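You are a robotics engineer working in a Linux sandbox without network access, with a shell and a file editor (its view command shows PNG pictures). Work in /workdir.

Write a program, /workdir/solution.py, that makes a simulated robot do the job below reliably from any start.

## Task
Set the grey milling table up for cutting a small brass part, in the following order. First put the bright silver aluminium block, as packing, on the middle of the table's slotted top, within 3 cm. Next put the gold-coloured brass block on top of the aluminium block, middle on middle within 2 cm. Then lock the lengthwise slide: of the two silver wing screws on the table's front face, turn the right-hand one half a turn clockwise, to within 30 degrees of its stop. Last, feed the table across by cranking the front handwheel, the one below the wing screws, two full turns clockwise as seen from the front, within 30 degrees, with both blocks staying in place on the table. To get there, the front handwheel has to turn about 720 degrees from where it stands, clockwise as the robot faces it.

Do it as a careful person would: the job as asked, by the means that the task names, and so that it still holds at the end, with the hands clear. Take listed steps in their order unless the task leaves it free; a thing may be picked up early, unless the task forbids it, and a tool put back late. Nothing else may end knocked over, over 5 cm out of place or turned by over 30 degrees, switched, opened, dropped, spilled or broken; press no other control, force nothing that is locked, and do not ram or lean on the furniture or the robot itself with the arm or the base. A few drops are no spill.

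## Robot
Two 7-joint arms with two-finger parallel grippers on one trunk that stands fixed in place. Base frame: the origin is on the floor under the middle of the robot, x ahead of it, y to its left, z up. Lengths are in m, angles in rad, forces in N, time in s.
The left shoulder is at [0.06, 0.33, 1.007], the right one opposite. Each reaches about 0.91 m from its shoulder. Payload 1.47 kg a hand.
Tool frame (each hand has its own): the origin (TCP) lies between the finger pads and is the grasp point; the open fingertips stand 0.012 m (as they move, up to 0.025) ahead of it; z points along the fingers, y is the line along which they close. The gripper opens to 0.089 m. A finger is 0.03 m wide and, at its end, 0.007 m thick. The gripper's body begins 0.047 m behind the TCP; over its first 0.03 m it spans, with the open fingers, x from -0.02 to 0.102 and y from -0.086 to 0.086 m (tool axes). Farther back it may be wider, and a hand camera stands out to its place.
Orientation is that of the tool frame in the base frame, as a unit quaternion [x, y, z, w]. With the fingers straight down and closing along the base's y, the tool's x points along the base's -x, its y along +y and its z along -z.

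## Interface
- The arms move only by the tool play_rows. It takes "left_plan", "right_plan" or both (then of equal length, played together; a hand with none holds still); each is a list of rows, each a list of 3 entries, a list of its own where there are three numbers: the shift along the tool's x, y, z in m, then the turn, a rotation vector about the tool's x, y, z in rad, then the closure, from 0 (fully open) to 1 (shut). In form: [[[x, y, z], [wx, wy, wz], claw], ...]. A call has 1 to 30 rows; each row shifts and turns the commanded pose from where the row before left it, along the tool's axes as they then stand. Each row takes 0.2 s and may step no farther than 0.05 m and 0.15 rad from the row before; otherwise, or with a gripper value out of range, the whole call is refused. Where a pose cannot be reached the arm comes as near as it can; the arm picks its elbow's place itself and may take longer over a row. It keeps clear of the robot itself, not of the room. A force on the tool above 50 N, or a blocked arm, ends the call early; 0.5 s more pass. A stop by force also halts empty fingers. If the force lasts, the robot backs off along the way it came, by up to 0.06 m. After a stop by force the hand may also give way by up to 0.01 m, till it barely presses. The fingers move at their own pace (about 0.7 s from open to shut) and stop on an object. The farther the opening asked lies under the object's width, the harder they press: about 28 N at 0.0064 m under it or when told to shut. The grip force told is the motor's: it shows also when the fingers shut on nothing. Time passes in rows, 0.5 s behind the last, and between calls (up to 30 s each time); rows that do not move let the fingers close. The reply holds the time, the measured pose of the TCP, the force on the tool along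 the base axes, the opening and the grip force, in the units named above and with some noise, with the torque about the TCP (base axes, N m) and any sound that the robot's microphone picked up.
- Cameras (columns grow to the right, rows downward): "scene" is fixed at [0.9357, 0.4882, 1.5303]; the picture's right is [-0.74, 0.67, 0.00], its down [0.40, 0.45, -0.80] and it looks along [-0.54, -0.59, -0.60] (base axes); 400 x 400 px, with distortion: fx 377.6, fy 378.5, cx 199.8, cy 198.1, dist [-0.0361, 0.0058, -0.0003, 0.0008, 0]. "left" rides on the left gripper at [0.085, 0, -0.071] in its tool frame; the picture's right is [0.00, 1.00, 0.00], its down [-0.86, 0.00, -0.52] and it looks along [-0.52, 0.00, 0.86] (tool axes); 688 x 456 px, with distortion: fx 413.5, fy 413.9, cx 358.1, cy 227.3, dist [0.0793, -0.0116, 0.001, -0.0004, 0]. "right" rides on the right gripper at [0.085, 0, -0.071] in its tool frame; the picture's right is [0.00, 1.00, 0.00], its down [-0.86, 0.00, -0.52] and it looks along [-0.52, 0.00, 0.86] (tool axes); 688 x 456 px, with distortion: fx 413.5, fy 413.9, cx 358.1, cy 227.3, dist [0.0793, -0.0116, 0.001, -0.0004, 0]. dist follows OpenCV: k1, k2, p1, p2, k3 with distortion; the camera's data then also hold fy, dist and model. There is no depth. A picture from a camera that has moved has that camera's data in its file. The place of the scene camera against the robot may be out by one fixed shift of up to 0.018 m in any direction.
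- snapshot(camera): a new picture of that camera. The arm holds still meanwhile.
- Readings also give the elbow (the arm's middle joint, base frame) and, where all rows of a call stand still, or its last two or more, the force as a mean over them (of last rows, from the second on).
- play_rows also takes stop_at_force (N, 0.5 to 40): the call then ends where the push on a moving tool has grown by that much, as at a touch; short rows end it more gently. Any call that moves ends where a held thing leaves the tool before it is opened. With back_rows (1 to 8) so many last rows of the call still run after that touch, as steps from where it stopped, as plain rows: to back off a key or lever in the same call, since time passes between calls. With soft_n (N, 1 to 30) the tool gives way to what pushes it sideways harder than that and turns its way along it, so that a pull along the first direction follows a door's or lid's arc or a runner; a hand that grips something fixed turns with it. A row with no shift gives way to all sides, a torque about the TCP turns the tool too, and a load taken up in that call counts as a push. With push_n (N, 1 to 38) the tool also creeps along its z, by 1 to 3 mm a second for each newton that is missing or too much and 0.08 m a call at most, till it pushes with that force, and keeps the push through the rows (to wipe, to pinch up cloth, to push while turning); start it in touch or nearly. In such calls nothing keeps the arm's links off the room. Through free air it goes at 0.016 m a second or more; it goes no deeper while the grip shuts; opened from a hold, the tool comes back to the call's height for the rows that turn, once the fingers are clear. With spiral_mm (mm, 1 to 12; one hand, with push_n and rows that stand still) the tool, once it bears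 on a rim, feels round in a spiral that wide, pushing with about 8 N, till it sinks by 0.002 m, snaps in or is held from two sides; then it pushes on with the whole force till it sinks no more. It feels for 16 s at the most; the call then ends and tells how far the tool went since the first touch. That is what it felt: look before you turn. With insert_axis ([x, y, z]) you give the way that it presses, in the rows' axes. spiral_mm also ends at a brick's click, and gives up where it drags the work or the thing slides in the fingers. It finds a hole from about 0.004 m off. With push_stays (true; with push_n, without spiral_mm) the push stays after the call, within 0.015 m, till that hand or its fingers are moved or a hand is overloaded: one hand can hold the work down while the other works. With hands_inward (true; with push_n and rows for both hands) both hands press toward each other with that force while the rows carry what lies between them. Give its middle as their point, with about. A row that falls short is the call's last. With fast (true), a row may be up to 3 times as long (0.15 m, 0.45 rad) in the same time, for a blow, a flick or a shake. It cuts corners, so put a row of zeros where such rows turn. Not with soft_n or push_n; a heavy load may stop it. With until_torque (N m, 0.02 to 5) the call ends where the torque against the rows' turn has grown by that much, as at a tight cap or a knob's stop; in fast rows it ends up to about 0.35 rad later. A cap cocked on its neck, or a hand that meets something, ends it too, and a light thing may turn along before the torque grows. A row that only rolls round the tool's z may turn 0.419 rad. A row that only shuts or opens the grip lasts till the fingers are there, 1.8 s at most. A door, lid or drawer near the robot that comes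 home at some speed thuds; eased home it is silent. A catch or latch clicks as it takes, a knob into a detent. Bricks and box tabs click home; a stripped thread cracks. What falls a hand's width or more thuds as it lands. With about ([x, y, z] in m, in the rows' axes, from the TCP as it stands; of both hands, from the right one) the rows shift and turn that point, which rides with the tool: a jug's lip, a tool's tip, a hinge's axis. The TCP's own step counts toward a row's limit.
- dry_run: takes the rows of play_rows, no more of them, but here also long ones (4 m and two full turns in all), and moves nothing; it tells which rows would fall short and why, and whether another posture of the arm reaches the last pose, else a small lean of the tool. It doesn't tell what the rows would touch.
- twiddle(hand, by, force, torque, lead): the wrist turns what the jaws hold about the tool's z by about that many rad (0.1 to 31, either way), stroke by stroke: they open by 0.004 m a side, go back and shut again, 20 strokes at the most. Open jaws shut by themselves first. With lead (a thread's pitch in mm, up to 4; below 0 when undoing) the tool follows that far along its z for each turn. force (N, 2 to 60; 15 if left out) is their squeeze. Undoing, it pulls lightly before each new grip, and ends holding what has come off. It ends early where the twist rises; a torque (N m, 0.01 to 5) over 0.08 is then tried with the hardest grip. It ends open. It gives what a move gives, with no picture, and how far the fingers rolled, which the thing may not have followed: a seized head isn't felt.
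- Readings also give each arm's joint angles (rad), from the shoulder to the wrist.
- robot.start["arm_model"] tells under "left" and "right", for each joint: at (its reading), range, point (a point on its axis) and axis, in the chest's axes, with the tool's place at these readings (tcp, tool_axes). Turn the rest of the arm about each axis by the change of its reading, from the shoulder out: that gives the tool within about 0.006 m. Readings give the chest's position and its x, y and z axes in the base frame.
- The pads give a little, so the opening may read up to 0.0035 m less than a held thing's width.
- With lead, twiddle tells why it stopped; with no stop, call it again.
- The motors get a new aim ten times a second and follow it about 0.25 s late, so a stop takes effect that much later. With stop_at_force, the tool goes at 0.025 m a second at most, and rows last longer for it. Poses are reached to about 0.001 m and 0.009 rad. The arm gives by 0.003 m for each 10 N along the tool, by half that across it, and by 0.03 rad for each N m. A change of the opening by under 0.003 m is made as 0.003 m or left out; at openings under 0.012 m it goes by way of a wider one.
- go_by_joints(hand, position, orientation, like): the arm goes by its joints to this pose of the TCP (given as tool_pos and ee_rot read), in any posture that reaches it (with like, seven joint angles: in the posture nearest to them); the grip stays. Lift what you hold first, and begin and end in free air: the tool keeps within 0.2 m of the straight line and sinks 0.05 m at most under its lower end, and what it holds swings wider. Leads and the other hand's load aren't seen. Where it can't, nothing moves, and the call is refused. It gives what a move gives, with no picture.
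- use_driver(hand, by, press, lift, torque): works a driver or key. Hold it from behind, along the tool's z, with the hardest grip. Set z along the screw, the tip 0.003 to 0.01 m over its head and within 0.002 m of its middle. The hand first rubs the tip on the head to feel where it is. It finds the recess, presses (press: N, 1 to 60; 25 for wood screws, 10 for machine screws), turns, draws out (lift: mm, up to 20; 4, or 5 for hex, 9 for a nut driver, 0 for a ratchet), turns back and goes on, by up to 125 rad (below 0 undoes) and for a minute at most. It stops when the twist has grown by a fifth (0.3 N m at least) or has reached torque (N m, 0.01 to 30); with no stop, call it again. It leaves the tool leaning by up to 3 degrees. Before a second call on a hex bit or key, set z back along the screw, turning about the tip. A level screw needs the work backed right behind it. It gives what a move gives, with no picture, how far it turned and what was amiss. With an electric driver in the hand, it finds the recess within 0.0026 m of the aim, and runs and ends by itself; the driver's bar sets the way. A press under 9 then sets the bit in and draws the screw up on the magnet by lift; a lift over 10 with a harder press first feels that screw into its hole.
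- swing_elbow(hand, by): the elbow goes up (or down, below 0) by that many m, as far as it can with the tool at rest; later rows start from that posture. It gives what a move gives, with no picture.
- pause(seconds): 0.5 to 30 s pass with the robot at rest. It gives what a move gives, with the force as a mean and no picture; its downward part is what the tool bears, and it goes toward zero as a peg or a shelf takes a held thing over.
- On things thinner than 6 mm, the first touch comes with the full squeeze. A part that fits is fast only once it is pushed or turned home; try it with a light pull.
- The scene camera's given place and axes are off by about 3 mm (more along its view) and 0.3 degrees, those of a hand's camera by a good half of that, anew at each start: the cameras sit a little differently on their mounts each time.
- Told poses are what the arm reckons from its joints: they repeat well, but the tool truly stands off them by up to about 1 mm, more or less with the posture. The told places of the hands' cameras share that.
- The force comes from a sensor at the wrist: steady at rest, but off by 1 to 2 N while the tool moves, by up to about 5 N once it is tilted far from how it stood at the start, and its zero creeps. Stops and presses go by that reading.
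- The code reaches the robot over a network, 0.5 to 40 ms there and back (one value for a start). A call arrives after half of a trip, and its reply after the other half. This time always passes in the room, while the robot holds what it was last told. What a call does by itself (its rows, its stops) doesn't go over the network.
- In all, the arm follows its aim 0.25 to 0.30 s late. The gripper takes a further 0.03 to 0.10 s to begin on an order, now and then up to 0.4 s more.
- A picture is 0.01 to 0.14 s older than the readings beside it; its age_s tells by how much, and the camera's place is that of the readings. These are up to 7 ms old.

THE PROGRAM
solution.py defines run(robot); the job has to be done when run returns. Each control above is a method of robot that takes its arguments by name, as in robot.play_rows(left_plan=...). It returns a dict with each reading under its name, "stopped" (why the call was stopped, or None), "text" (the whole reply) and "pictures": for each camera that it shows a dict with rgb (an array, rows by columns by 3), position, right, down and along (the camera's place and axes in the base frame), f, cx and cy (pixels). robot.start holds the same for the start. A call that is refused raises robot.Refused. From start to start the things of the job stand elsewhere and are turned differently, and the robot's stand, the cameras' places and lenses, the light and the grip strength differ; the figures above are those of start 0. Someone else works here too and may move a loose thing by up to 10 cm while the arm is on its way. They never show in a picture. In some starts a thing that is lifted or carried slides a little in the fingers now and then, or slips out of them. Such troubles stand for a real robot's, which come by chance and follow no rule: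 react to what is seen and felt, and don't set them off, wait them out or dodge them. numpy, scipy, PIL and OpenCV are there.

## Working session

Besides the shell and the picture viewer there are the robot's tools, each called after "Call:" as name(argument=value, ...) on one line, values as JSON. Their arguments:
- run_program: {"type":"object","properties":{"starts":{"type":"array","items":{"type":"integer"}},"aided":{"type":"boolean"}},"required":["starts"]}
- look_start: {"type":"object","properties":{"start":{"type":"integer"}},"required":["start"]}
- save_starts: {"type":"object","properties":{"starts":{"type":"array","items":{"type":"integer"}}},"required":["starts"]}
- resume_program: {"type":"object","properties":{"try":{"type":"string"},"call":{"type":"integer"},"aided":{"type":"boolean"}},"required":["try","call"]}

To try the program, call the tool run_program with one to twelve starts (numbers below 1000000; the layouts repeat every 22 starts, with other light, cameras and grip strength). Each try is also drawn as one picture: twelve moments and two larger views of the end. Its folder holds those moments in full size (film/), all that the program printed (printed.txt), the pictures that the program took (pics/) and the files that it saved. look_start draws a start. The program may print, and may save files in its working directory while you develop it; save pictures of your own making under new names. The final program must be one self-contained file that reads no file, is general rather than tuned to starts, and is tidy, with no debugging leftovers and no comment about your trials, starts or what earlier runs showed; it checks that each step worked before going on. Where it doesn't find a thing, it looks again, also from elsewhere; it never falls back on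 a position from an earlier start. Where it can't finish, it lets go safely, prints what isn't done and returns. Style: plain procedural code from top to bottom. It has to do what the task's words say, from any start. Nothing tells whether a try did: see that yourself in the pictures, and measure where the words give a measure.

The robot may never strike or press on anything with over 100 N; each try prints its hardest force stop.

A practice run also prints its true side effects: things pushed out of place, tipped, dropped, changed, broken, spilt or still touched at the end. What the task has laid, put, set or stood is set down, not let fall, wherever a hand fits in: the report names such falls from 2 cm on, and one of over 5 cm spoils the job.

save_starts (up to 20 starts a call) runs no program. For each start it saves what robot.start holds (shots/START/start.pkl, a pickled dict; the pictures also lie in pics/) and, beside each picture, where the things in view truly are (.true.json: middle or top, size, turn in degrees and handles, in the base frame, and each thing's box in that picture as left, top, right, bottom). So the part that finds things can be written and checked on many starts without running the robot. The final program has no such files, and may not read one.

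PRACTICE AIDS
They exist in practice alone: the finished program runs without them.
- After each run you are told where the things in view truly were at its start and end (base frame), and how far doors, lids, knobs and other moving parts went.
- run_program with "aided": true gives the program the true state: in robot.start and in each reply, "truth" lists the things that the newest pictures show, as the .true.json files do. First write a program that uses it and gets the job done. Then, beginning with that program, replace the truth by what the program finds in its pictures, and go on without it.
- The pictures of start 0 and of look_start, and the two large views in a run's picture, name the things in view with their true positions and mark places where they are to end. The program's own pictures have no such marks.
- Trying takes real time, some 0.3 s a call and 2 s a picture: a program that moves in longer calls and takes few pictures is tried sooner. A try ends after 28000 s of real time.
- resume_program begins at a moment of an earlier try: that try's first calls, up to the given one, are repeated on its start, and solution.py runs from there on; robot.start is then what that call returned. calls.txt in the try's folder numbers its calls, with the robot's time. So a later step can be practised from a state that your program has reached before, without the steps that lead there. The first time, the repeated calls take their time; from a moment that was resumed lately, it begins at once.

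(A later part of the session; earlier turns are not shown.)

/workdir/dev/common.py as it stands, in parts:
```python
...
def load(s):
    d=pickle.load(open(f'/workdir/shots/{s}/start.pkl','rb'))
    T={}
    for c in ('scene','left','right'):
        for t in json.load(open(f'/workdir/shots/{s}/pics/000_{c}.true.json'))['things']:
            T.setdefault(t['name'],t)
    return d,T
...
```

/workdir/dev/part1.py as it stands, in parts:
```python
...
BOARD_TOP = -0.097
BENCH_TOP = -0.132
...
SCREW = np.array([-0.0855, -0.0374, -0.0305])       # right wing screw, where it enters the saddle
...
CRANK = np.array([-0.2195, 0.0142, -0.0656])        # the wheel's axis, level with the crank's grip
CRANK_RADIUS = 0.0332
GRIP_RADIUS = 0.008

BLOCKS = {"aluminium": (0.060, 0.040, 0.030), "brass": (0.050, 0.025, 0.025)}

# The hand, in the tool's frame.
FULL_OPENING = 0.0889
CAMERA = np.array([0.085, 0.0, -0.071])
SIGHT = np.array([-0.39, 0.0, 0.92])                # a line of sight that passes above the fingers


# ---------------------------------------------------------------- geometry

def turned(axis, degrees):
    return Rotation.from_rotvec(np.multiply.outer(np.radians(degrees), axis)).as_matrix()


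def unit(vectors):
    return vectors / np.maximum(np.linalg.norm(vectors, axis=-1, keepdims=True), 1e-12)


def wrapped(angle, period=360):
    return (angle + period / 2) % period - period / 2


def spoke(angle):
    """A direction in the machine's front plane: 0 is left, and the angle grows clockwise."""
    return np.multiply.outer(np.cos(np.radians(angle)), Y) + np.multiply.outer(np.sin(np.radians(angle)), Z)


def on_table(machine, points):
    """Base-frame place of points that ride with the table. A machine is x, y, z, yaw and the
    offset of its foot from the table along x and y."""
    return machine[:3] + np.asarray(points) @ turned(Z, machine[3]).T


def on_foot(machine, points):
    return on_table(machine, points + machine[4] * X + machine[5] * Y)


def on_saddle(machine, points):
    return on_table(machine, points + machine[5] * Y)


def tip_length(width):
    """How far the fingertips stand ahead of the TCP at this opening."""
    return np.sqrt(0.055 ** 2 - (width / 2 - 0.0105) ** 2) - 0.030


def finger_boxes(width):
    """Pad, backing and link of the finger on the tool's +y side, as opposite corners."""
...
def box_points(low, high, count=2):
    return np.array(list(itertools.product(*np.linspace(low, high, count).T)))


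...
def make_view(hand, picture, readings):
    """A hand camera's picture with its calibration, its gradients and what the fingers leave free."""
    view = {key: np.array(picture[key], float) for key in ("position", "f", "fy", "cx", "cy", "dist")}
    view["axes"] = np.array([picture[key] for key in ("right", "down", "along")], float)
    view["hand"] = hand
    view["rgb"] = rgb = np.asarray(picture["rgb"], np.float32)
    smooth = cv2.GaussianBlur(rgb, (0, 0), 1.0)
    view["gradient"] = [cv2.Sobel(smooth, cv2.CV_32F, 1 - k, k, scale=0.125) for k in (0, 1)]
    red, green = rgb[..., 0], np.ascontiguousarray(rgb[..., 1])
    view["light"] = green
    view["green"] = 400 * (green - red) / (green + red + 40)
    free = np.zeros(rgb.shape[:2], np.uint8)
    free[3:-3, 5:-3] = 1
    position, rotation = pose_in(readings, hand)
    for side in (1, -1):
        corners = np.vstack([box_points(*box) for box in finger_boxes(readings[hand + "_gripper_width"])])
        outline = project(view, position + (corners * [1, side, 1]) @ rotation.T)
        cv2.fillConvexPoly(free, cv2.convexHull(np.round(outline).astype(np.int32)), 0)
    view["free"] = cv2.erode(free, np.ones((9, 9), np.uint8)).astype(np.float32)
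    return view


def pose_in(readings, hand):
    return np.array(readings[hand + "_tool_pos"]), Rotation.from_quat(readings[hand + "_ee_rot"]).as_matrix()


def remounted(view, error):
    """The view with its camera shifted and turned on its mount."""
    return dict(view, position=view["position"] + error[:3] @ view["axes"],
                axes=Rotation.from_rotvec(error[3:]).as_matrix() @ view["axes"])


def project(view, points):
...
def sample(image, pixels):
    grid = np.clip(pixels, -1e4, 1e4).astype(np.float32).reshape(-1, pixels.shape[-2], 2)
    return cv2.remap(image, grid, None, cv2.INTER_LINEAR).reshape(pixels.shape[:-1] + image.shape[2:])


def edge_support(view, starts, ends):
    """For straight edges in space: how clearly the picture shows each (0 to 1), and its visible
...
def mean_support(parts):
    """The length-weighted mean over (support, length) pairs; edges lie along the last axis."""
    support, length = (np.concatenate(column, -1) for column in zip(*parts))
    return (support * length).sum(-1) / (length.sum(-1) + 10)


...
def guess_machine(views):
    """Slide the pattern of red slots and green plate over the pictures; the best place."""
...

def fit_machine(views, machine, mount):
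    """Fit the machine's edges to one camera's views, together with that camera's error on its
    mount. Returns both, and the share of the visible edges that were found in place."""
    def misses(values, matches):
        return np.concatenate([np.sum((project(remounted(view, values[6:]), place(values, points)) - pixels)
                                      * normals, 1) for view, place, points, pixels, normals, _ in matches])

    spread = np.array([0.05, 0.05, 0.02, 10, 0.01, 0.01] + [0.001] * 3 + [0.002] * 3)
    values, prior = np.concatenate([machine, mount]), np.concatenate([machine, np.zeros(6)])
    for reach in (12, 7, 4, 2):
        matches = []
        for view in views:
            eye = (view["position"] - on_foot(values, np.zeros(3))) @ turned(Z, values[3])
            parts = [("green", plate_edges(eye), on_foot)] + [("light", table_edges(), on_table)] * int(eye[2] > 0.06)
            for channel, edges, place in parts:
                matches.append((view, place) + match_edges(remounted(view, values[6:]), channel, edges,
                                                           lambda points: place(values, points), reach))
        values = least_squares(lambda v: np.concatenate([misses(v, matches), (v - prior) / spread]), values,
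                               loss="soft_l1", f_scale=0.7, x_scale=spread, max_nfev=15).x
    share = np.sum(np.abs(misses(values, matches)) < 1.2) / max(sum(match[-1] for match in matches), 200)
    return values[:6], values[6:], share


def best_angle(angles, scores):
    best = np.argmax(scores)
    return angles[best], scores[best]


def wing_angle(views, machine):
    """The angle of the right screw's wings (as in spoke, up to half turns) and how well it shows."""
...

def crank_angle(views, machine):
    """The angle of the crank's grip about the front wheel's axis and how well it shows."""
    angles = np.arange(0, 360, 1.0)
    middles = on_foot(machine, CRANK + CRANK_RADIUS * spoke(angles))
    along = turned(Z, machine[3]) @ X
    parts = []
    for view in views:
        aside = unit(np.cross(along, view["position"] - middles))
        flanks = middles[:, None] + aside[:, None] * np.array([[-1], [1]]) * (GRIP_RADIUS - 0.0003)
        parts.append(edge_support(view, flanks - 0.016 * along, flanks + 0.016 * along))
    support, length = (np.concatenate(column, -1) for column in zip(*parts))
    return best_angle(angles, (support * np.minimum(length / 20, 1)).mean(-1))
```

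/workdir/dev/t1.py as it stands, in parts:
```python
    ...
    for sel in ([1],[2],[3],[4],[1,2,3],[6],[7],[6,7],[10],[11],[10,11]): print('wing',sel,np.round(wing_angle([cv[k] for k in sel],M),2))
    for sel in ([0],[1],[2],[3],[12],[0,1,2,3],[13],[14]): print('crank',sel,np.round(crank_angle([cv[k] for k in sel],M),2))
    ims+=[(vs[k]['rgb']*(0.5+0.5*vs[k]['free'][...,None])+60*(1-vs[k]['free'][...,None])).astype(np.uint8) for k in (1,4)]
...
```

View /workdir/view/m1.png

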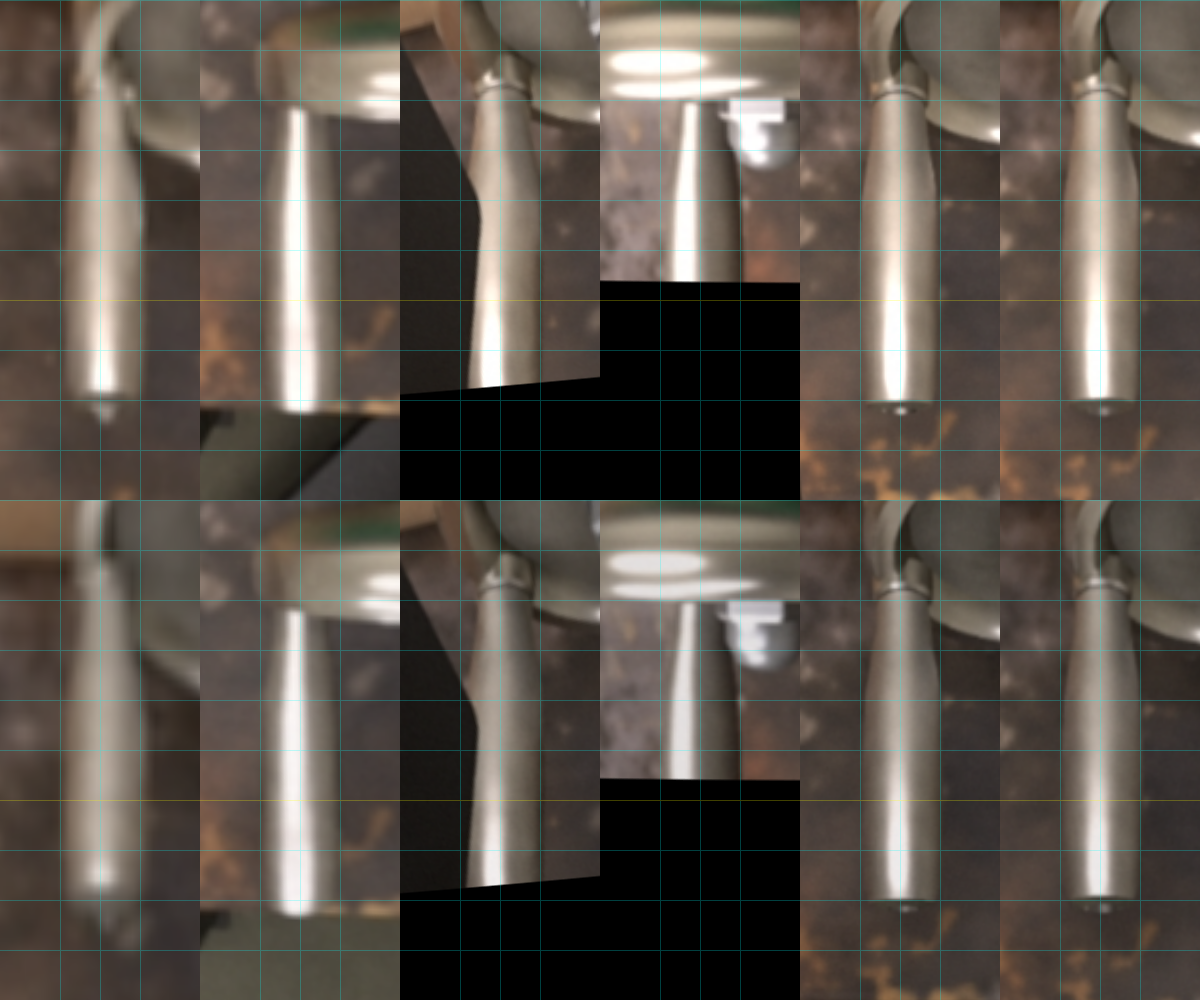

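```bash
cd /workdir; python - <<'E'
s=open('dev/part1.py').read()
s=s[:s.index('def crank_angle')]
s=s.replace('''    for side in (1, -1):
        corners = np.vstack([box_points(*box) for box in finger_boxes(readings[hand + "_gripper_width"])])
        outline = project(view, position + (corners * [1, side, 1]) @ rotation.T)
''','''    for side, box in itertools.product((1, -1), finger_boxes(readings[hand + "_gripper_width"])):
        outline = project(view, position + (box_points(*box) * [1, side, 1]) @ rotation.T)
''')
s+='''def crank_angle(views, machine):
    """The angle of the crank's grip, a bright round bar, about the wheel's axis and how well it shows."""
    angles = np.arange(0, 360, 1.0)
    middles = on_foot(machine, CRANK + CRANK_RADIUS * spoke(angles))
    along = turned(Z, machine[3]) @ X
    across = np.linspace(-1.6, 1.6, 25)
    bar = np.sqrt(np.maximum(1 - across ** 2, 0))
    bar = unit(bar - bar.mean())
    scores = []
    for view in views:
        aside = unit(np.cross(along, view["position"] - middles))
        pixels = project(view, middles[:, None, None] + np.linspace(-0.017, 0.023, 11)[:, None, None] * along
                         + GRIP_RADIUS * across[:, None] * aside[:, None, None])
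        rows = np.log(sample(view["light"], pixels) + 10)
        rows -= rows.mean(-1, keepdims=True)
        likeness = rows @ bar / (np.linalg.norm(rows, axis=-1) + 0.3)
        scores.append((likeness * sample(view["free"], pixels).min(-1)).mean(-1))
    return best_angle(angles, np.mean(scores, 0))


# ---------------------------------------------------------------- finding the blocks

CORNERS = box_points([-0.5] * 3, [0.5] * 3)
EDGES = np.array([(a, b) for a, b in itertools.combinations(CORNERS, 2) if np.sum(a != b) == 1])


def block_support(views, centres, yaws, size):
    """How well the pictures show the edges of an upright box, for many places and yaws at once."""
    rotations = turned(Z, yaws)
    ends = centres[:, None, None] + np.einsum("nij,ekj->neki", rotations, EDGES * size)
    parts = []
    for view in views:
        eyes = np.einsum("nji,nj->ni", rotations, view["position"] - centres)
        faces = EDGES.sum(1)
        in_sight = np.any(faces * eyes[:, None] > size / 2 + 0.004, axis=-1)
        support, length = edge_support(view, ends[:, :, 0], ends[:, :, 1])
        parts.append((support, length * in_sight))
    return mean_support(parts)


def refine_block(views, block, stride=0.003):
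    """Shift and turn a block until its edges fit the pictures best."""
    centre, yaw = block["centre"], block["yaw"]
    moves = box_points([-1] * 3, [1] * 3, 3)
    for step in stride * np.array([1, 1, 0.5, 0.5, 0.25, 0.12]):
        centres, yaws = centre + step * moves * [1, 1, 0], yaw + 1200 * step * moves[:, 2]
        scores = block_support(views, centres, yaws, block["size"])
        centre, yaw = centres[np.argmax(scores)], yaws[np.argmax(scores)]
    return dict(block, centre=centre, yaw=yaw, score=scores.max())


def block_colour(views, block):
    """The median colour of the block's top in the pictures, as shares of red, green and blue."""
    top = box_points([-0.35, -0.35, 0.5], [0.35, 0.35, 0.5], 4) * block["size"]
    points = block["centre"] + top @ turned(Z, block["yaw"]).T
    colours = []
    for view in views:
        pixels = project(view, points)[None]
        colours.append(sample(view["rgb"], pixels)[sample(view["free"], pixels) > 0.99])
    colours = np.vstack(colours) + 5
    return np.median(colours / colours.sum(1, keepdims=True), 0) if len(colours) else np.zeros(3)


def has_colour(name, shares):
    red, green, blue = shares
    if name == "brass":
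        return green - blue > 0.07 and -0.02 < red - green < green - blue
    return green > 0.3 and abs(red - blue) < 0.09


def rectangle_candidates(views, middle, reach, size):
    """Places and yaws within reach of middle where a level rectangle of this size shows at its height."""
    cell = 0.0015
    span = np.arange(-reach - 0.04, reach + 0.04, cell)
    plane = np.stack(np.meshgrid(span, span, [0.0], indexing="ij"), -1)[:, :, 0]
    within = np.linalg.norm(plane, axis=-1) < reach
    found = []
    for yaw in range(0, 90, 5):
        points = middle + plane @ turned(Z, yaw).T
        slopes = []
        for view in views:
            pixels = project(view, points)
            image, free = sample(view["rgb"], pixels), sample(view["free"], pixels)[..., None]
            slopes.append([cv2.Sobel(image, cv2.CV_32F, k, 1 - k, scale=0.125) * free for k in (0, 1)])
        for quarter, sides in ((0, size[:2]), (90, size[1::-1])):
            score = 1.0
            for axis in (0, 1):
                window = np.roll([1, int(0.85 * sides[1 - axis] / cell)], 1 - axis)
                contrast = [np.linalg.norm(cv2.blur(slope[axis], tuple(map(int, window))), axis=-1) for slope in slopes]
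                line = np.mean([cv2.dilate(c / (c + 5), np.ones((2, 2))) for c in contrast], 0) + 0.05
                shift = int(round(sides[axis] / 2 / cell))
                score = score * np.roll(line, shift, axis) * np.roll(line, -shift, axis)
            score = (score * within).astype(np.float32)
            peaks = np.argwhere((score == cv2.dilate(score, np.ones((9, 9)))) & (score > 0.004))
            found += [(score[i, j], points[i, j], yaw + quarter) for i, j in peaks]
    chosen = []
    for _, point, yaw in sorted(found, key=lambda candidate: -candidate[0])[:400]:
        if all(np.linalg.norm(point - p) > 0.008 or abs(wrapped(yaw - y, 180)) > 15 for p, y in chosen):
            chosen.append((point, yaw))
    return chosen[:12]


def find_block(views, name, spots, reach, sizes):
    """The block that fits best within reach of one of the spots (points on what may bear it), lying in one
    of the ways that sizes gives; None if none is convincing."""
    blocks = []
    for spot, size in itertools.product(spots, np.array(sizes)):
        for top, yaw in rectangle_candidates(views, spot + size[2] * Z, reach, size):
            block = refine_block(views, {"name": name, "centre": top - size[2] / 2 * Z, "yaw": yaw, "size": size})
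            if has_colour(name, block_colour(views, block)):
                blocks.append(block)
    best = max(blocks, key=lambda block: block["score"], default=None)
    return best if best and best["score"] > 0.45 else None
'''
open('dev/part1.py','w').write(s)
E
cd dev; sed -i "s/for sel in (\[0\],\[1\],\[2\],\[3\],\[12\],\[0,1,2,3\],\[13\],\[14\])/for sel in ([0],[1],[2],[3],[12],[12,3],[0,1,2,3],[13],[14])/" t1.py; python t1.py | grep crank | tr '\n' ' '
cat > t3.py <<'E'
from t1 import *
from common import load
np.set_printoptions(precision=3,suppress=True,linewidth=200)
for s in range(0,40,2):
    d,T=load(s); vs=[make_view(h,d['pictures'][h],d) for h in ('left','right')]
    piv=np.array(T['right wing screw']['pivot']); spot=piv+[-0.11,-0.15,-0.101]; out=f'{s:2d}'
    for n in BLOCKS:
        t=time.time(); b=find_block(vs,n,[spot],0.18,[BLOCKS[n]]); tt=T[n+' block']
        if b is None: out+=f' | {n} None'; continue
        out+=f" | {n[:3]} e{np.round((b['centre']-tt['centre'])[:2]*1e3,1)} yaw {wrapped(b['yaw']-tt['yaw']-90,180):.1f} sc {b['score']:.2f} col {block_colour(vs,b)} {time.time()-t:.1f}s"
    print(out)
E
echo; python t3.py
```

```text
crank [0] [334.     0.85] crank [1] [339.     0.77] crank [2] [98.   0.3] crank [3] [348.     0.22] crank [12] [341.    0.8] crank [12, 3] [345.    0.5] crank [0, 1, 2, 3] [342.     0.44] crank [13] [339.     0.81] crank [14] [100.     0.29] crank [0] [336.     0.84] crank [1] [341.     0.78] crank [2] [98.    0.31] crank [3] [349.     0.22] crank [12] [337.    0.8] crank [12, 3] [344.     0.48] crank [0, 1, 2, 3] [343.     0.44] crank [13] [338.     0.81] crank [14] [99.    0.23] 
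 0 | alu e[0.2 1.2] yaw 0.1 sc 0.68 col [0.343 0.336 0.321] 1.3s | bra e[-0.4  1. ] yaw -0.5 sc 0.70 col [0.403 0.355 0.242] 1.3s
 2 | alu e[-1.6  0.6] yaw 0.1 sc 0.73 col [0.339 0.335 0.326] 1.3s | bra e[-1.2  0.9] yaw 0.4 sc 0.70 col [0.401 0.355 0.245] 1.3s
 4 | alu e[-2.5 -0.8] yaw -1.9 sc 0.64 col [0.352 0.335 0.312] 1.3s | bra e[-2.  -0.9] yaw 0.0 sc 0.68 col [0.414 0.353 0.233] 1.3s
 6 | alu e[1.8 0.3] yaw -0.7 sc 0.67 col [0.345 0.337 0.318] 1.3s | bra e[0.9 0.9] yaw 1.3 sc 0.70 col [0.405 0.356 0.239] 1.3s
 8 | alu e[ 1.  -2.6] yaw 0.0 sc 0.69 col [0.341 0.337 0.322] 1.2s | bra e[ 0.1 -1.4] yaw 0.9 sc 0.68 col [0.403 0.357 0.24 ] 1.2s
10 | alu e[-1.7 -0.9] yaw -0.2 sc 0.73 col [0.341 0.338 0.323] 1.0s | bra e[-1.7 -0.6] yaw 0.4 sc 0.72 col [0.406 0.358 0.237] 0.8s
12 | alu e[-1.2  0.5] yaw -0.6 sc 0.69 col [0.341 0.336 0.322] 1.1s | bra e[-2.2 -0.7] yaw -0.1 sc 0.61 col [0.4   0.356 0.244] 1.2s
14 | alu e[-2.8 -2.9] yaw -0.5 sc 0.69 col [0.348 0.334 0.319] 1.0s | bra e[-1.3 -1.3] yaw 0.1 sc 0.70 col [0.406 0.352 0.241] 0.8s
16 | alu e[ 2.9 -5.1] yaw 0.9 sc 0.68 col [0.347 0.334 0.319] 0.9s | bra e[-4.1 -3.2] yaw -1.4 sc 0.58 col [0.404 0.354 0.243] 1.3s
18 | alu e[-0.9 -0.5] yaw -0.9 sc 0.66 col [0.333 0.338 0.329] 1.4s | bra e[-0.3 -0.6] yaw -0.8 sc 0.64 col [0.394 0.359 0.245] 1.3s
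20 | alu e[-0.2  0.2] yaw 0.0 sc 0.71 col [0.348 0.335 0.318] 1.3s | bra e[-0.4 -0.4] yaw -0.4 sc 0.67 col [0.409 0.354 0.236] 1.3s
22 | alu e[-1.2 -1.6] yaw 0.6 sc 0.60 col [0.349 0.337 0.314] 1.3s | bra e[ 0.  -1.3] yaw -0.1 sc 0.66 col [0.41  0.355 0.235] 1.3s
24 | alu e[0.3 0.3] yaw -0.8 sc 0.69 col [0.331 0.338 0.33 ] 1.4s | bra e[-0.9  1.3] yaw -0.5 sc 0.67 col [0.392 0.358 0.249] 1.3s
26 | alu e[-2.1  2. ] yaw 0.5 sc 0.69 col [0.349 0.335 0.316] 1.0s | bra e[-2.4  2.1] yaw 1.3 sc 0.69 col [0.408 0.353 0.238] 0.8s
28 | alu e[-4.8 -1.4] yaw 0.7 sc 0.66 col [0.345 0.336 0.318] 0.8s | bra e[-4.3 -1.4] yaw 0.1 sc 0.64 col [0.406 0.355 0.239] 0.8s
30 | alu e[-1.6 -2.9] yaw -5.9 sc 0.66 col [0.34  0.334 0.326] 0.8s | bra e[-0.2 -0.4] yaw -0.1 sc 0.66 col [0.406 0.353 0.241] 1.2s
32 | alu e[0.6 0.6] yaw 0.7 sc 0.72 col [0.345 0.337 0.318] 1.3s | bra e[-0.2  0.9] yaw 1.3 sc 0.70 col [0.406 0.355 0.238] 1.0s
34 | alu e[-1.2 -1.5] yaw 0.3 sc 0.73 col [0.353 0.335 0.313] 1.2s | bra e[ 0.3 -1.1] yaw 0.4 sc 0.67 col [0.413 0.352 0.235] 1.3s
36 | alu e[ 0.  -2.1] yaw 0.3 sc 0.60 col [0.35  0.337 0.314] 1.3s | bra e[ 0.3 -2.1] yaw 0.1 sc 0.63 col [0.409 0.356 0.233] 1.3s
38 | alu e[-0.6  0.5] yaw 0.9 sc 0.66 col [0.336 0.338 0.326] 1.0s | bra e[-3.1 -0.6] yaw 0.8 sc 0.66 col [0.395 0.359 0.245] 0.9s
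```

```bash
cd /workdir; python - <<'E'
s=open('dev/part1.py').read()
old=s[s.index('def block_colour'):s.index('def has_colour')]
new='''def block_colour(views, block):
    """The median colour within the block's outline, as shares of red, green and blue."""
    points = block_points(block, box_points([-0.42] * 3, [0.42] * 3, 5))
    colours = []
    for view in views:
        pixels = project(view, points)[None]
        colours.append(sample(view["rgb"], pixels)[sample(view["free"], pixels) > 0.99])
    colours = np.vstack(colours) + 5
    return np.median(colours / colours.sum(1, keepdims=True), 0) if len(colours) else np.zeros(3)


def block_points(block, fractions):
    return block["centre"] + (fractions * block["size"]) @ turned(Z, block["yaw"]).T


def without(views, block):
    """The views with what this block hides left out."""
    masked = [dict(view, free=view["free"].copy()) for view in views]
    for view in masked:
        outline = project(view, block_points(block, 1.1 * CORNERS))
        cv2.fillConvexPoly(view["free"], cv2.convexHull(np.round(outline).astype(np.int32)), 0)
    return masked


'''
s=s.replace(old,new)
old=s[s.index('def find_block'):]
new='''def find_block(views, name, spots, reach):
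    """The block that fits best within reach of one of the spots, which lie on what may bear it;
    None if nothing is convincing. It may lie flat, on its side or on end."""
    best = {"score": 0.0}
    for order, spot in itertools.product(([0, 1, 2], [0, 2, 1], [1, 2, 0]), spots):
        size = np.array(BLOCKS[name])[order]
        for top, yaw in rectangle_candidates(views, spot + size[2] * Z, reach, size):
            block = refine_block(views, {"name": name, "centre": top - size[2] / 2 * Z, "yaw": yaw, "size": size})
            if block["score"] > best["score"] and has_colour(name, block_colour(views, block)):
                best = block
        if best["score"] > CERTAIN:
            break
    return best if best["score"] > LIKELY else None
'''
s=s.replace(old,new)
s=s.replace('''BLOCKS = {"aluminium": (0.060, 0.040, 0.030), "brass": (0.050, 0.025, 0.025)}
''','''SOLIDS = [([-0.086, -0.225, -0.077], [0.086, 0.230, 0.0]),           # table and saddle
          ([-0.115, -0.115, -0.097], [0.086, 0.130, -0.058]),        # foot
          ([-0.133, -0.040, -0.086], [-0.085, 0.070, -0.014]),       # plate and wing screws
          ([-0.195, -0.028, -0.108], [-0.133, 0.056, -0.024]),       # front wheel
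          ([-0.245, -0.028, -0.108], [-0.195, 0.056, -0.024]),       # sweep of its crank
          ([-0.045, -0.400, -0.070], [0.045, -0.225, 0.020]),        # end wheel
          ([-0.121, -0.375, -0.132], [0.060, 0.290, -0.097])]        # boards

BLOCKS = {"aluminium": (0.060, 0.040, 0.030), "brass": (0.050, 0.025, 0.025)}
LIKELY, CERTAIN = 0.48, 0.62                        # how clearly a block's edges have to show
''')
s=s.replace('''def fit_machine(views, machine, mount):
    """Fit the machine's edges to one camera's views, together with that camera's error on its
    mount. Returns both, and the share of the visible edges that were found in place."""''','''def fit_machine(views, machine, mount, slack):
    """Fit the machine's edges to one camera's views, together with that camera's error on its mount,
    which may change by about slack. Returns both, and the share of the edges that were found in place."""''')
s=s.replace("[0.001] * 3 + [0.002] * 3)\n    values, prior = np.concatenate([machine, mount]), np.concatenate([machine, np.zeros(6)])","[slack] * 3 + [2 * slack] * 3)\n    values = prior = np.concatenate([machine, mount])")
open('dev/part1.py','w').write(s)
E
cat > dev/part2.py <<'E'


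# ---------------------------------------------------------------- moving

def leaning(yaw, tilt):
    """The fingers point down, tilted towards the direction yaw, with the camera on top."""
    return turned(Z, yaw) @ turned(Y, -tilt) @ np.diag([1.0, -1.0, -1.0])


def coned(slant, roll):
    """The fingers point at the machine's front, slanted off its normal; the hand lies towards spoke(roll)."""
    sine, cosine = np.sin(np.radians(slant)), np.cos(np.radians(slant))
    ahead, top = cosine * X - sine * spoke(roll), sine * X + cosine * spoke(roll)
    return np.stack([top, np.cross(ahead, top), ahead], 1)


def facing(target, rotation, distance):
    """The pose from which the hand's camera has the target at this distance."""
    return target - rotation @ (CAMERA + distance * SIGHT), rotation


def drawn_back(pose, distance):
    return pose[0] - distance * pose[1][:, 2], pose[1]


def raised(pose, height):
    return pose[0] + height * Z, pose[1]


def bearing(hand, point):
    """The direction from the hand's shoulder to the point."""
    offset = point - SHOULDERS[hand]
    return np.degrees(np.arctan2(offset[1], offset[0]))


def pose_of(job, hand):
    return pose_in(job["readings"], hand)


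def width_of(job, hand):
    return job["readings"][hand + "_gripper_width"]


def play(job, hand, rows, **options):
    """Play rows of (shift, turn) with the hand's present opening; False if they were stopped."""
    claw = float(np.clip(1 - job["opening"][hand] / FULL_OPENING, 0, 1))
    plan = [[list(map(float, shift)), list(map(float, turn)), claw] for shift, turn in rows]
    for first in range(0, len(plan), 30):
        job["readings"] = job["robot"].play_rows(**{hand + "_plan": plan[first:first + 30]}, **options)
        if job["readings"]["stopped"]:
            return False
    return True


def move(job, hand, poses, start=None, step=0.04, swing=0.13, **options):
    """Go through the poses in straight lines; False if stopped. A hand under load stands off its
    commanded pose, so there the caller gives that pose as start."""
    position, rotation = start or pose_of(job, hand)
    rows = []
    for goal, orientation in poses:
        turn = Rotation.from_matrix(rotation.T @ orientation).as_rotvec()
        count = int(max(np.linalg.norm(goal - position) / step, np.linalg.norm(turn) / swing)) + 1
        for _ in range(count):
            rows.append((rotation.T @ (goal - position) / count, turn / count))
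            rotation = rotation @ Rotation.from_rotvec(turn / count).as_matrix()
        position = goal
    return play(job, hand, rows, **options)


def is_at(job, hand, pose, tolerance):
    position, rotation = pose_of(job, hand)
    return (np.linalg.norm(position - pose[0]) < tolerance
            and Rotation.from_matrix(rotation.T @ pose[1]).magnitude() < 0.06)


def go(job, hand, poses):
    """A move through free air; True if the hand got there."""
    if not move(job, hand, poses):
        raise RuntimeError(f"the {hand} arm was stopped on its way: {job['readings']['stopped']}")
    return is_at(job, hand, poses[-1], 0.01)


def travel(job, hand, pose):
    """Go to the pose by way of a height that clears the machine and the blocks on it."""
    height = job["machine"][hand][2] + 0.11
    here = pose_of(job, hand)
    over = [raised(end, height - end[0][2]) for end in (here, pose) if end[0][2] < height - 0.005]
    return go(job, hand, over + [pose])


def line_up(job, hand, pose):
    """Take out what error is left at a pose."""
    for _ in range(2):
        if not is_at(job, hand, pose, 0.0007):
            go(job, hand, [pose])


def set_fingers(job, hand, opening):
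    """Open or shut the fingers where the hand stands; returns the opening that they reach."""
    job["opening"][hand] = opening
    play(job, hand, [(np.zeros(3), np.zeros(3))] * 2)
    return width_of(job, hand)


def back_out(job, hand, opening, distance):
    set_fingers(job, hand, opening)
    move(job, hand, [drawn_back(pose_of(job, hand), distance)], step=0.015)


def look(job, hand):
    """A new view, as the camera's nominal place on its mount gives it."""
    picture = job["robot"].snapshot(camera=hand)["pictures"][hand]
    return make_view(hand, picture, job["readings"])


def corrected(job, views):
    return [remounted(view, job["mount"][view["hand"]]) for view in views]


def look_from(job, hand, poses):
    job["opening"][hand] = FULL_OPENING
    views = []
    for pose in poses:
        travel(job, hand, pose)
        views.append(look(job, hand))
    return views


def update_machine(job, hand, views, slack=1e-5):
    """Measure the machine anew from one hand's views; True if its edges were found."""
    machine, mount, share = fit_machine(views, job["machine"][hand], job["mount"][hand], slack)
    if share > 0.6:
        job["machine"][hand], job["mount"][hand] = machine, mount
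    return share > 0.6


def park(job, hand):
    travel(job, hand, (PARKING[hand], leaning(0, 40)))


def ready_hands(job):
    """Part the hands and roll each the way its wrist allows, so that its camera is on top."""
    for hand, side in (("left", 1), ("right", -1)):
        halfway = PARKING[hand] * [1, 0.75, 1], leaning(-90 * side, 0)
        if not go(job, hand, [halfway, (PARKING[hand], leaning(0, 40))]):
            raise RuntimeError(f"the {hand} hand could not turn round")


def find_machine(job, first_views):
    """Find the machine, and set the right camera's error on its mount against it."""
    views = list(first_views.values())
    for place, yaw in (([0.42, -0.10, 1.20], 10), ([0.36, -0.25, 1.27], 0), ([0.36, 0.05, 1.27], 25)):
        go(job, "right", [(np.array(place), leaning(yaw, 55))])
        views.append(look(job, "right"))
        job["machine"]["right"] = guess_machine(views)
        own = [view for view in views if view["hand"] == "right"]
        if update_machine(job, "right", own, 0.001):
            own += look_from(job, "right", table_poses(job["machine"]["right"]))
            if update_machine(job, "right", own, 0.001):
                job["machine"]["left"] = job["machine"]["right"]
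                return
    raise RuntimeError("the milling table was not found")


# ---------------------------------------------------------------- stacking the blocks

def table_poses(machine):
    yaw = bearing("right", machine[:3])
    return [facing(machine[:3], leaning(yaw - 25, 48), 0.30), facing(machine[:3], leaning(yaw + 12, 62), 0.27)]


def survey(job, area):
    """Two views of an area ("table", or a place along the bench in front of the machine), kept until
    a block is touched, and spots on the surfaces that it holds."""
    machine = job["machine"]["right"]
    if area == "table":
        poses, spots = table_poses(machine), [machine[:3]]
    else:
        spots = [on_foot(machine, [-0.19, area, BENCH_TOP]), on_foot(machine, [-0.12, area, BOARD_TOP])]
        poses = [facing(spots[0], leaning(-5, 36), 0.34), facing(spots[0], leaning(28, 52), 0.36)]
    if area not in job["surveys"]:
        views = look_from(job, "right", poses)
        if area == "table":
            update_machine(job, "right", views)
        job["surveys"][area] = corrected(job, views)
    return job["surveys"][area], spots


def search_area(job, area):
    """Note which blocks an area holds. The brass one comes first, as it may lie on the other."""
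    views, spots = survey(job, area)
    stacked = [spots[0] + BLOCKS["aluminium"][2] * Z] if area == "table" else []
    brass = find_block(views, "brass", stacked + spots, 0.20)
    aluminium = find_block(without(views, brass) if brass else views, "aluminium", spots, 0.20)
    for block in (brass, aluminium):
        if block:
            job["blocks"][block["name"]] = dict(block, area=area)


def locate(job, name, areas):
    """The block as last seen; if that is not known, look through the areas, and then all round."""
    for area in areas + [a for a in ("table", -0.19, 0.02, -0.38, 0.20) if a not in areas]:
        if name not in job["blocks"] and area not in job["surveys"]:
            search_area(job, area)
    if name not in job["blocks"]:
        raise RuntimeError(f"the {name} block was not found")
    return job["blocks"][name]


def foot_of(block):
    return block["centre"] - block["size"][2] / 2 * Z


def clearance(job, block, pose, opening):
    """The least distance of the hand from the machine and the other block, on its way in to the pose."""
    boxes = HAND_BOXES + [np.multiply(box, [1, side, 1]) for box in finger_boxes(opening) for side in (1, -1)]
    hand = np.vstack([box_points(*box, 5) for box in boxes]) @ pose[1].T
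    points = np.vstack([drawn_back(pose, distance)[0] + hand for distance in (0, 0.015, 0.03, 0.05, 0.07)])
    machine = job["machine"]["right"]
    solids = [(on_table(machine, np.add(low, high) / 2), machine[3], np.subtract(high, low)) for low, high in SOLIDS]
    solids += [(b["centre"], b["yaw"], b["size"]) for b in job["blocks"].values() if b["name"] != block["name"]]
    gaps = [np.max(np.abs((points - centre) @ turned(Z, yaw)) - size / 2, 1).min() for centre, yaw, size in solids]
    return min(gaps)


def holding_pose(foot, yaw, width, shift):
    """The hand's pose when it holds a block that stands at foot; its pads end just above that level."""
    rotation = leaning(yaw, 45)
    lowest = rotation @ [-0.016, 0, tip_length(width)]
    return foot + 0.004 * Z + shift * turned(Z, yaw) @ X - lowest, rotation


def choose_grasp(job, block):
    """The best way to take the block that is not known to fail."""
    options = []
    for quarter, shift, margin in itertools.product(range(4), (0.0, -0.008), (0.022, 0.010)):
        yaw, width = wrapped(block["yaw"] + 90 * quarter), block["size"][1 - quarter % 2]
        awkward = abs(yaw - bearing("right", block["centre"]))
        if awkward < 75:
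            grasp = {"yaw": yaw, "width": width, "shift": shift, "opening": width + margin}
            grasp["pose"] = holding_pose(foot_of(block), yaw, width, shift)
            crowding = max(0.0, 0.0035 - clearance(job, block, grasp["pose"], grasp["opening"]))
            failures = sum(np.linalg.norm(grasp["pose"][0] - position) < 0.006 and abs(opening - grasp["opening"]) < 0.005
                           for position, opening in job["failed_grasps"])
            cost = (awkward / 45) ** 2 + 25 * width - 40 * shift - 40 * margin + 800 * crowding + 3 * failures
            options.append((cost, grasp))
    return min(options, key=lambda option: option[0])[1]


def pick_up(job, block):
    """Take hold of the block after a last look from close by; the grasp, or None if it came to nothing."""
    name = block["name"]
    grasp = choose_grasp(job, block)
    for _ in range(4):
        job["opening"]["right"] = grasp["opening"]
        hover = drawn_back(grasp["pose"], 0.075)
        reached = (go if is_at(job, "right", hover, 0.03) else travel)(job, "right", hover) 
        views = corrected(job, [look(job, "right")])
        seen = refine_block(views, block, 0.002)
        if seen["score"] < LIKELY:
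            seen = find_block(views, name, [foot_of(block)], 0.12)
        if not seen or not reached:
            break
        block, grasp = seen, choose_grasp(job, seen)
        if is_at(job, "right", drawn_back(grasp["pose"], 0.075), 0.005):
            job["opening"]["right"] = grasp["opening"]
            if (move(job, "right", [drawn_back(grasp["pose"], 0.06), grasp["pose"]], step=0.005, stop_at_force=8)
                    and abs(set_fingers(job, "right", 0.0) - grasp["width"]) < 0.004):
                return dict(grasp, origin=foot_of(block))
            back_out(job, "right", grasp["opening"], 0.07)
            break
    job["failed_grasps"].append((grasp["pose"][0], grasp["opening"]))
    return None


def still_holds(job, grasp):
    return abs(width_of(job, "right") - grasp["width"]) < 0.005


def carry(job, grasp, pose):
    """Lift what the hand holds, bring it above the pose and down to it; False if it was lost."""
    here = pose_of(job, "right")
    height = max(here[0][2] + 0.02, pose[0][2], job["machine"]["right"][2] + 0.07)
    move(job, "right", [raised(here, height - here[0][2]), raised(pose, height - pose[0][2]), pose], step=0.025)
    if still_holds(job, grasp) and not is_at(job, "right", pose, 0.012):
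        raise RuntimeError("a block could not be carried to its place")
    return still_holds(job, grasp)


def set_down(job, grasp, foot, yaw):
    """Bring the block over foot, lower it until it bears, and let go."""
    pose = holding_pose(foot, yaw, grasp["width"], grasp["shift"])
    if not carry(job, grasp, raised(pose, 0.03)):
        return
    if move(job, "right", [raised(pose, 0.008)], step=0.004, stop_at_force=5):
        move(job, "right", [raised(pose, -0.006)], step=0.0015, stop_at_force=4)
    set_fingers(job, "right", grasp["opening"])
    go(job, "right", [raised(drawn_back(pose_of(job, "right"), 0.03), 0.03)])


def transfer(job, block, onto):
    """Move a block to the middle of the table (onto is None) or of the block onto."""
    grasp = pick_up(job, block)
    job["surveys"].clear()
    job["blocks"].clear()
    if not grasp:
        return
    goal = foot_of(onto) + onto["size"][2] * Z if onto else job["machine"]["right"][:3]
    yaw = bearing("right", goal)
    if onto:
        short = goal + 0.035 * Z - 0.12 * turned(Z, yaw) @ X
        if not carry(job, grasp, holding_pose(short, yaw, grasp["width"], grasp["shift"])):
            return
        if refine_block(corrected(job, [look(job, "right")]), onto, 0.001)["score"] < LIKELY:
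            goal, yaw = grasp["origin"], grasp["yaw"]
    set_down(job, grasp, goal, yaw)


def apart(a, b):
    return np.linalg.norm((a - b)[:2])


def stack_blocks(job, areas):
    """Look, and move one block at a time, until both are seen to lie as asked."""
    for attempt in range(12):
        aluminium = locate(job, "aluminium", areas)
        middle = job["machine"]["right"][:3]
        brass = job["blocks"].get("brass")
        rest = foot_of(aluminium) + aluminium["size"][2] * Z
        laden = brass and abs(foot_of(brass)[2] - rest[2]) < 0.004 and apart(brass["centre"], rest) < 0.04
        if apart(rest, middle) > (0.025 if laden else 0.015) or abs(foot_of(aluminium)[2] - middle[2]) > 0.004:
            transfer(job, aluminium, None)
        elif laden and apart(brass["centre"], rest) < 0.013:
            print(f"Blocks stacked: aluminium {1000 * apart(rest, middle):.0f} mm off the table's middle, "
                  f"brass {1000 * apart(brass['centre'], rest):.0f} mm off the aluminium's.")
            return
        else:
            transfer(job, locate(job, "brass", []), aluminium)
        areas = ["table"]
    raise RuntimeError("the blocks could not be stacked")


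# ---------------------------------------------------------------- the wing screw

def screw_poses(machine):
    """Where the left camera sees the screw from the right and from the front."""
    frame = turned(Z, machine[3])
    return [facing(on_saddle(machine, SCREW + [-0.02, 0.02, 0]), frame @ coned(40, 135), 0.21),
            facing(on_saddle(machine, SCREW + [-0.02, 0.02, 0]), frame @ leaning(0, 76), 0.22)]


def look_at_screw(job):
    views = []
    for pose in screw_poses(job["machine"]["left"]):
        go(job, "left", [pose])
        views.append(look(job, "left"))
    return views


def screw_angle(job, views):
    angle, score = wing_angle(corrected(job, views), job["machine"]["left"])
    if score < 0.55:
        angle, score = wing_angle(corrected(job, views + look_at_screw(job)), job["machine"]["left"])
    if score < 0.55:
        raise RuntimeError("the wings of the right screw were not found")
    return angle


def at_screw(machine, roll, slant, depth, aside):
    """The pose with the fingertips this far before the saddle and aside from the screw's axis."""
    rotation = turned(Z, machine[3]) @ coned(slant, roll)
    return drawn_back((on_saddle(machine, SCREW - depth * X + aside * spoke(roll)), rotation), 0.025)


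def stroke(job, wings, last_roll):
    """One grip and turn of the screw, whose wings stand at that angle. The wheel keeps the hand out of
    the left side, so level wings are taken by their tips, and others by their flats, which bear more."""
    machine = job["machine"]["left"]
    by_tips = wings < 28
    if by_tips:
        hold, first_roll, last_roll, opening = (42, 0.016, 0.0), max(wings + 85, 78), 128, 0.044
    else:
        hold, first_roll = (34, 0.013, -0.005), np.clip(wings + 5, 82, 150)
        opening = 0.022 + 0.018 * abs(np.sin(np.radians(first_roll - wings)))
    pose = at_screw(machine, first_roll, *hold)
    job["opening"]["left"] = opening
    go(job, "left", [drawn_back(pose, 0.045), drawn_back(pose, 0.03)])
    line_up(job, "left", drawn_back(pose, 0.03))
    if move(job, "left", [pose], step=0.004, stop_at_force=10):
        width = set_fingers(job, "left", 0.0)
        if width > 0.016:
            last_roll = 128
        if width > 0.002 and last_roll > first_roll:
            path = [at_screw(machine, roll, *hold) for roll in np.linspace(first_roll, last_roll, 26)[1:]]
            if move(job, "left", path, start=pose, stop_at_force=30) and width < 0.016:
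                move(job, "left", [at_screw(machine, last_roll - back, *hold) for back in (5, 10, 14)], start=path[-1])
        opening = width_of(job, "left") + 0.007
    back_out(job, "left", opening, 0.045)


def lock_slide(job, first_view):
    """Turn the right wing screw clockwise, stroke by stroke, until it is seen to be near its stop."""
    machine = job["machine"]["left"]
    above = facing(on_saddle(machine, SCREW + [0.02, 0.04, 0]), leaning(machine[3], 36), 0.30)
    views = look_from(job, "left", [above]) + look_at_screw(job)
    if not update_machine(job, "left", [first_view] + views, 0.001):
        raise RuntimeError("the machine's front was not found by the left camera")
    first = wrapped(screw_angle(job, views) - 70, 180) + 70
    done = 0.0
    for attempt in range(5):
        stroke(job, wrapped(first + done - 70, 180) + 70, min(178 + 3 * attempt, first + 200))
        views = look_at_screw(job)
        done += wrapped(screw_angle(job, views) - first - done - 70, 180) + 70
        update_machine(job, "left", views)
        if done >= (158 if attempt < 3 else 153):
            print(f"Right wing screw turned by {done:.0f} degrees.")
            return
    raise RuntimeError(f"the right wing screw turned by only {done:.0f} degrees")


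# ---------------------------------------------------------------- the handwheel

def grip_angle(job):
    """Where the crank's grip stands, from views from above and from the front."""
    machine = job["machine"]["left"]
    views = []
    for tilts, distance in (((30, 68), 0.22), ((42, 56), 0.27)):
        job["opening"]["left"] = FULL_OPENING
        for tilt in tilts:
            go(job, "left", [facing(on_foot(machine, CRANK), leaning(machine[3], tilt), distance)])
            views.append(look(job, "left"))
        angle, score = crank_angle(corrected(job, views), machine)
        if score > 0.45:
            return angle
    raise RuntimeError("the crank of the front wheel was not found")


def at_crank(machine, angle):
    return drawn_back((on_foot(machine, CRANK + CRANK_RADIUS * spoke(angle)), leaning(machine[3], 48)), 0.008)


def wind(job, angle, by):
    """Take the crank's grip at this angle and turn the wheel by so much; how far the hand got with it."""
    machine = job["machine"]["left"]
    pose = at_crank(machine, angle)
    job["opening"]["left"] = 0.036
    go(job, "left", [raised(drawn_back(pose, 0.06), 0.03), drawn_back(pose, 0.04)])
    line_up(job, "left", drawn_back(pose, 0.04))
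    done = 0.0
    if move(job, "left", [pose], step=0.005, stop_at_force=10):
        set_fingers(job, "left", 0.0)
        while abs(by - done) > 0.1 and abs(width_of(job, "left") - 2 * GRIP_RADIUS) < 0.004:
            part = np.clip(by - done, -120, 120)
            path = [at_crank(machine, angle + done + turn) for turn in np.linspace(0, part, 15)[1:]]
            if not move(job, "left", path, start=pose, stop_at_force=30):
                break
            pose, done = path[-1], done + part
    back_out(job, "left", 0.036, 0.07)
    return done


def feed_across(job):
    """Crank the front wheel two turns clockwise, and make up what the pictures show to be missing."""
    first = grip_angle(job)
    done = 0.0
    for _ in range(4):
        done += wind(job, first + done, 720 - done)
        done += wrapped(grip_angle(job) - first - done)
        if abs(done - 720) < 12:
            print(f"Front wheel turned by {done:.0f} degrees.")
            job["machine"]["right"] = job["machine"]["right"] + FEED * np.array([1, 0, 0, 0, -1, 0])
            return
    raise RuntimeError(f"the front wheel turned by {done:.0f} degrees instead of 720")


# ---------------------------------------------------------------- the job

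def let_go(job):
    """Set down or release whatever a hand still holds, and lift the hands clear."""
    for hand in ("left", "right"):
        if job["opening"][hand] == 0.0:
            if hand == "right" and width_of(job, hand) > 0.005:
                move(job, hand, [raised(pose_of(job, hand), -0.2)], step=0.004, stop_at_force=5)
            back_out(job, hand, width_of(job, hand) + 0.008, 0.045)
        here = pose_of(job, hand)
        if here[0][2] < PARKING[hand][2] - 0.05:
            move(job, hand, [raised(here, 0.1)], step=0.02)


def run(robot):
    job = {"robot": robot, "readings": robot.start, "machine": {}, "surveys": {}, "blocks": {}, "failed_grasps": [],
           "opening": {"left": FULL_OPENING, "right": FULL_OPENING},
           "mount": {"left": np.zeros(6), "right": np.zeros(6)}}
    first_views = {hand: make_view(hand, robot.start["pictures"][hand], robot.start) for hand in ("left", "right")}
    to_do = ["stack the blocks", "lock the slide", "feed the table across", "check the blocks"]
    try:
        ready_hands(job)
        find_machine(job, first_views)
        stack_blocks(job, [-0.19])
        to_do.pop(0)
        park(job, "right")
        lock_slide(job, first_views["left"])
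        to_do.pop(0)
        feed_across(job)
        to_do.pop(0)
        park(job, "left")
        job["surveys"].clear()
        job["blocks"].clear()
        stack_blocks(job, ["table"])
        park(job, "right")
    except (RuntimeError, robot.Refused) as trouble:
        print(f"Stopped: {trouble}. Not done: {', '.join(to_do)}.")
        let_go(job)
E
python - <<'E'
s=open('/workdir/dev/part1.py').read()
s=s.replace('''GRIP_RADIUS = 0.008
''','''GRIP_RADIUS = 0.008
FEED = 0.006                                        # how far two turns move the table
''')
s=s.replace('''# a line of sight that passes above the fingers
''','''# a line of sight that passes above the fingers
HAND_BOXES = [([-0.030, -0.051, -0.160], [0.030, 0.051, -0.047]),    # body
              ([-0.057, -0.017, -0.122], [-0.030, 0.017, -0.083]),   # motor
              ([0.030, -0.020, -0.100], [0.110, 0.020, -0.064])]     # camera
SHOULDERS = {"left": np.array([0.06, 0.33, 1.007]), "right": np.array([0.06, -0.33, 1.007])}
PARKING = {"left": np.array([0.38, 0.42, 1.23]), "right": np.array([0.38, -0.45, 1.23])}
''')
open('/workdir/dev/part1.py','w').write(s)
s=open('/workdir/dev/part2.py').read()
s=s.replace('''        reached = (go if is_at(job, "right", hover, 0.03) else travel)(job, "right", hover) 
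''','''        reached = go(job, "right", [hover]) if is_at(job, "right", hover, 0.03) else travel(job, "right", hover)
''')
open('/workdir/dev/part2.py','w').write(s)
E
cat > dev/shim.py <<'E'


# ---- development logging
import time as _time, pickle as _pickle
_LOG=open('log.txt','w'); _T={}
def _log(*a): print(*a,file=_LOG,flush=True)
def _short(x):
    if isinstance(x,dict) and 'centre' in x:
        t=_T.get(x['name']+' block'); e='' if t is None else f" TRUE e{np.round((x['centre']-t['centre'])*1e3,1).tolist()} tilt {t.get('tilt')}"
        return f"{x['name']} {np.round(x['centre'],4).tolist()} yaw {x['yaw']:.0f} h {x['size'][2]} sc {x.get('score',0):.2f}"+e
    if isinstance(x,dict): return str({k:_short(v) for k,v in x.items() if k!='pose'})
    if isinstance(x,tuple): return ' '.join(_short(v) for v in x)
    if isinstance(x,(np.ndarray,float)): return str(np.round(x,4).tolist())
    return str(x)
def _wrap(n):
    f=globals()[n]
    def g(*a,**k):
        t=_time.process_time(); r=f(*a,**k); _log('  >',n,a[1] if len(a)>1 and isinstance(a[1],str) else '',_short(r),f'({_time.process_time()-t:.1f}s)'); return r
    globals()[n]=g
for _n in ('guess_machine','fit_machine','find_block','choose_grasp','pick_up','wing_angle','crank_angle','wind'): _wrap(_n)
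_refine=refine_block
def refine_block(views,block,stride=0.003):
    r=_refine(views,block,stride)
    if stride!=0.003: _log('  > refine',_short(r))
    return r
class _Proxy:
    def __init__(s,r): s.r=r; s.start=r.start; s.Refused=r.Refused; s.n=0; s.last=r.start; s.truth(r.start); s.dump=[]
    def truth(s,r):
        if isinstance(r.get('truth'),list):
            for t in r['truth']: _T[t['name']]=t
    def play_rows(s,**k):
        r=s.r.play_rows(**k); s.n+=1; s.last=r; h='left' if 'left_plan' in k else 'right'
        extra=[l for l in r['text'].split('\n') if not l.startswith(('t:','left_','right_','right joints','left joints','chest'))]
        _log(s.n,f"t{r['t']}",h[0],len(k[h+'_plan']),'p',r[h+'_tool_pos'],'F',r[h+'_contact_force'],'Tx',r[h+'_ft_torque'][0],'w',r[h+'_gripper_width'],r[h+'_grip_force'],'q',np.round(r[h+'_joint angles'],1).tolist(),r['stopped'] or '',extra or '')
        return r
    def snapshot(s,**k):
        r=s.r.snapshot(**k); s.n+=1; s.truth(r); _log(s.n,'snap',k['camera'],{n[:6]:(t.get('now') if 'now' in t else t['centre']) for n,t in _T.items() if n in('aluminium block','brass block','right wing screw','front handwheel')} or '')
        s.dump.append((s.n,k['camera'],{a:b for a,b in s.last.items() if a not in('pictures','truth','arm_model')})); _pickle.dump(s.dump,open('snaps.pkl','wb'))
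        return r
_run=run
def run(robot): _run(_Proxy(robot))
E
cat > dev/build.sh <<'E'
#!/bin/bash
cd /workdir; cat dev/part1.py dev/part2.py > dev/full.py
if [ "$1" = final ]; then cp dev/full.py solution.py; else cat dev/full.py dev/shim.py > solution.py; fi
python -m pyflakes dev/full.py 2>/dev/null; python -c "import ast;ast.parse(open('solution.py').read())"
E
chmod +x dev/build.sh; dev/build.sh
```

```text
(no output)
```

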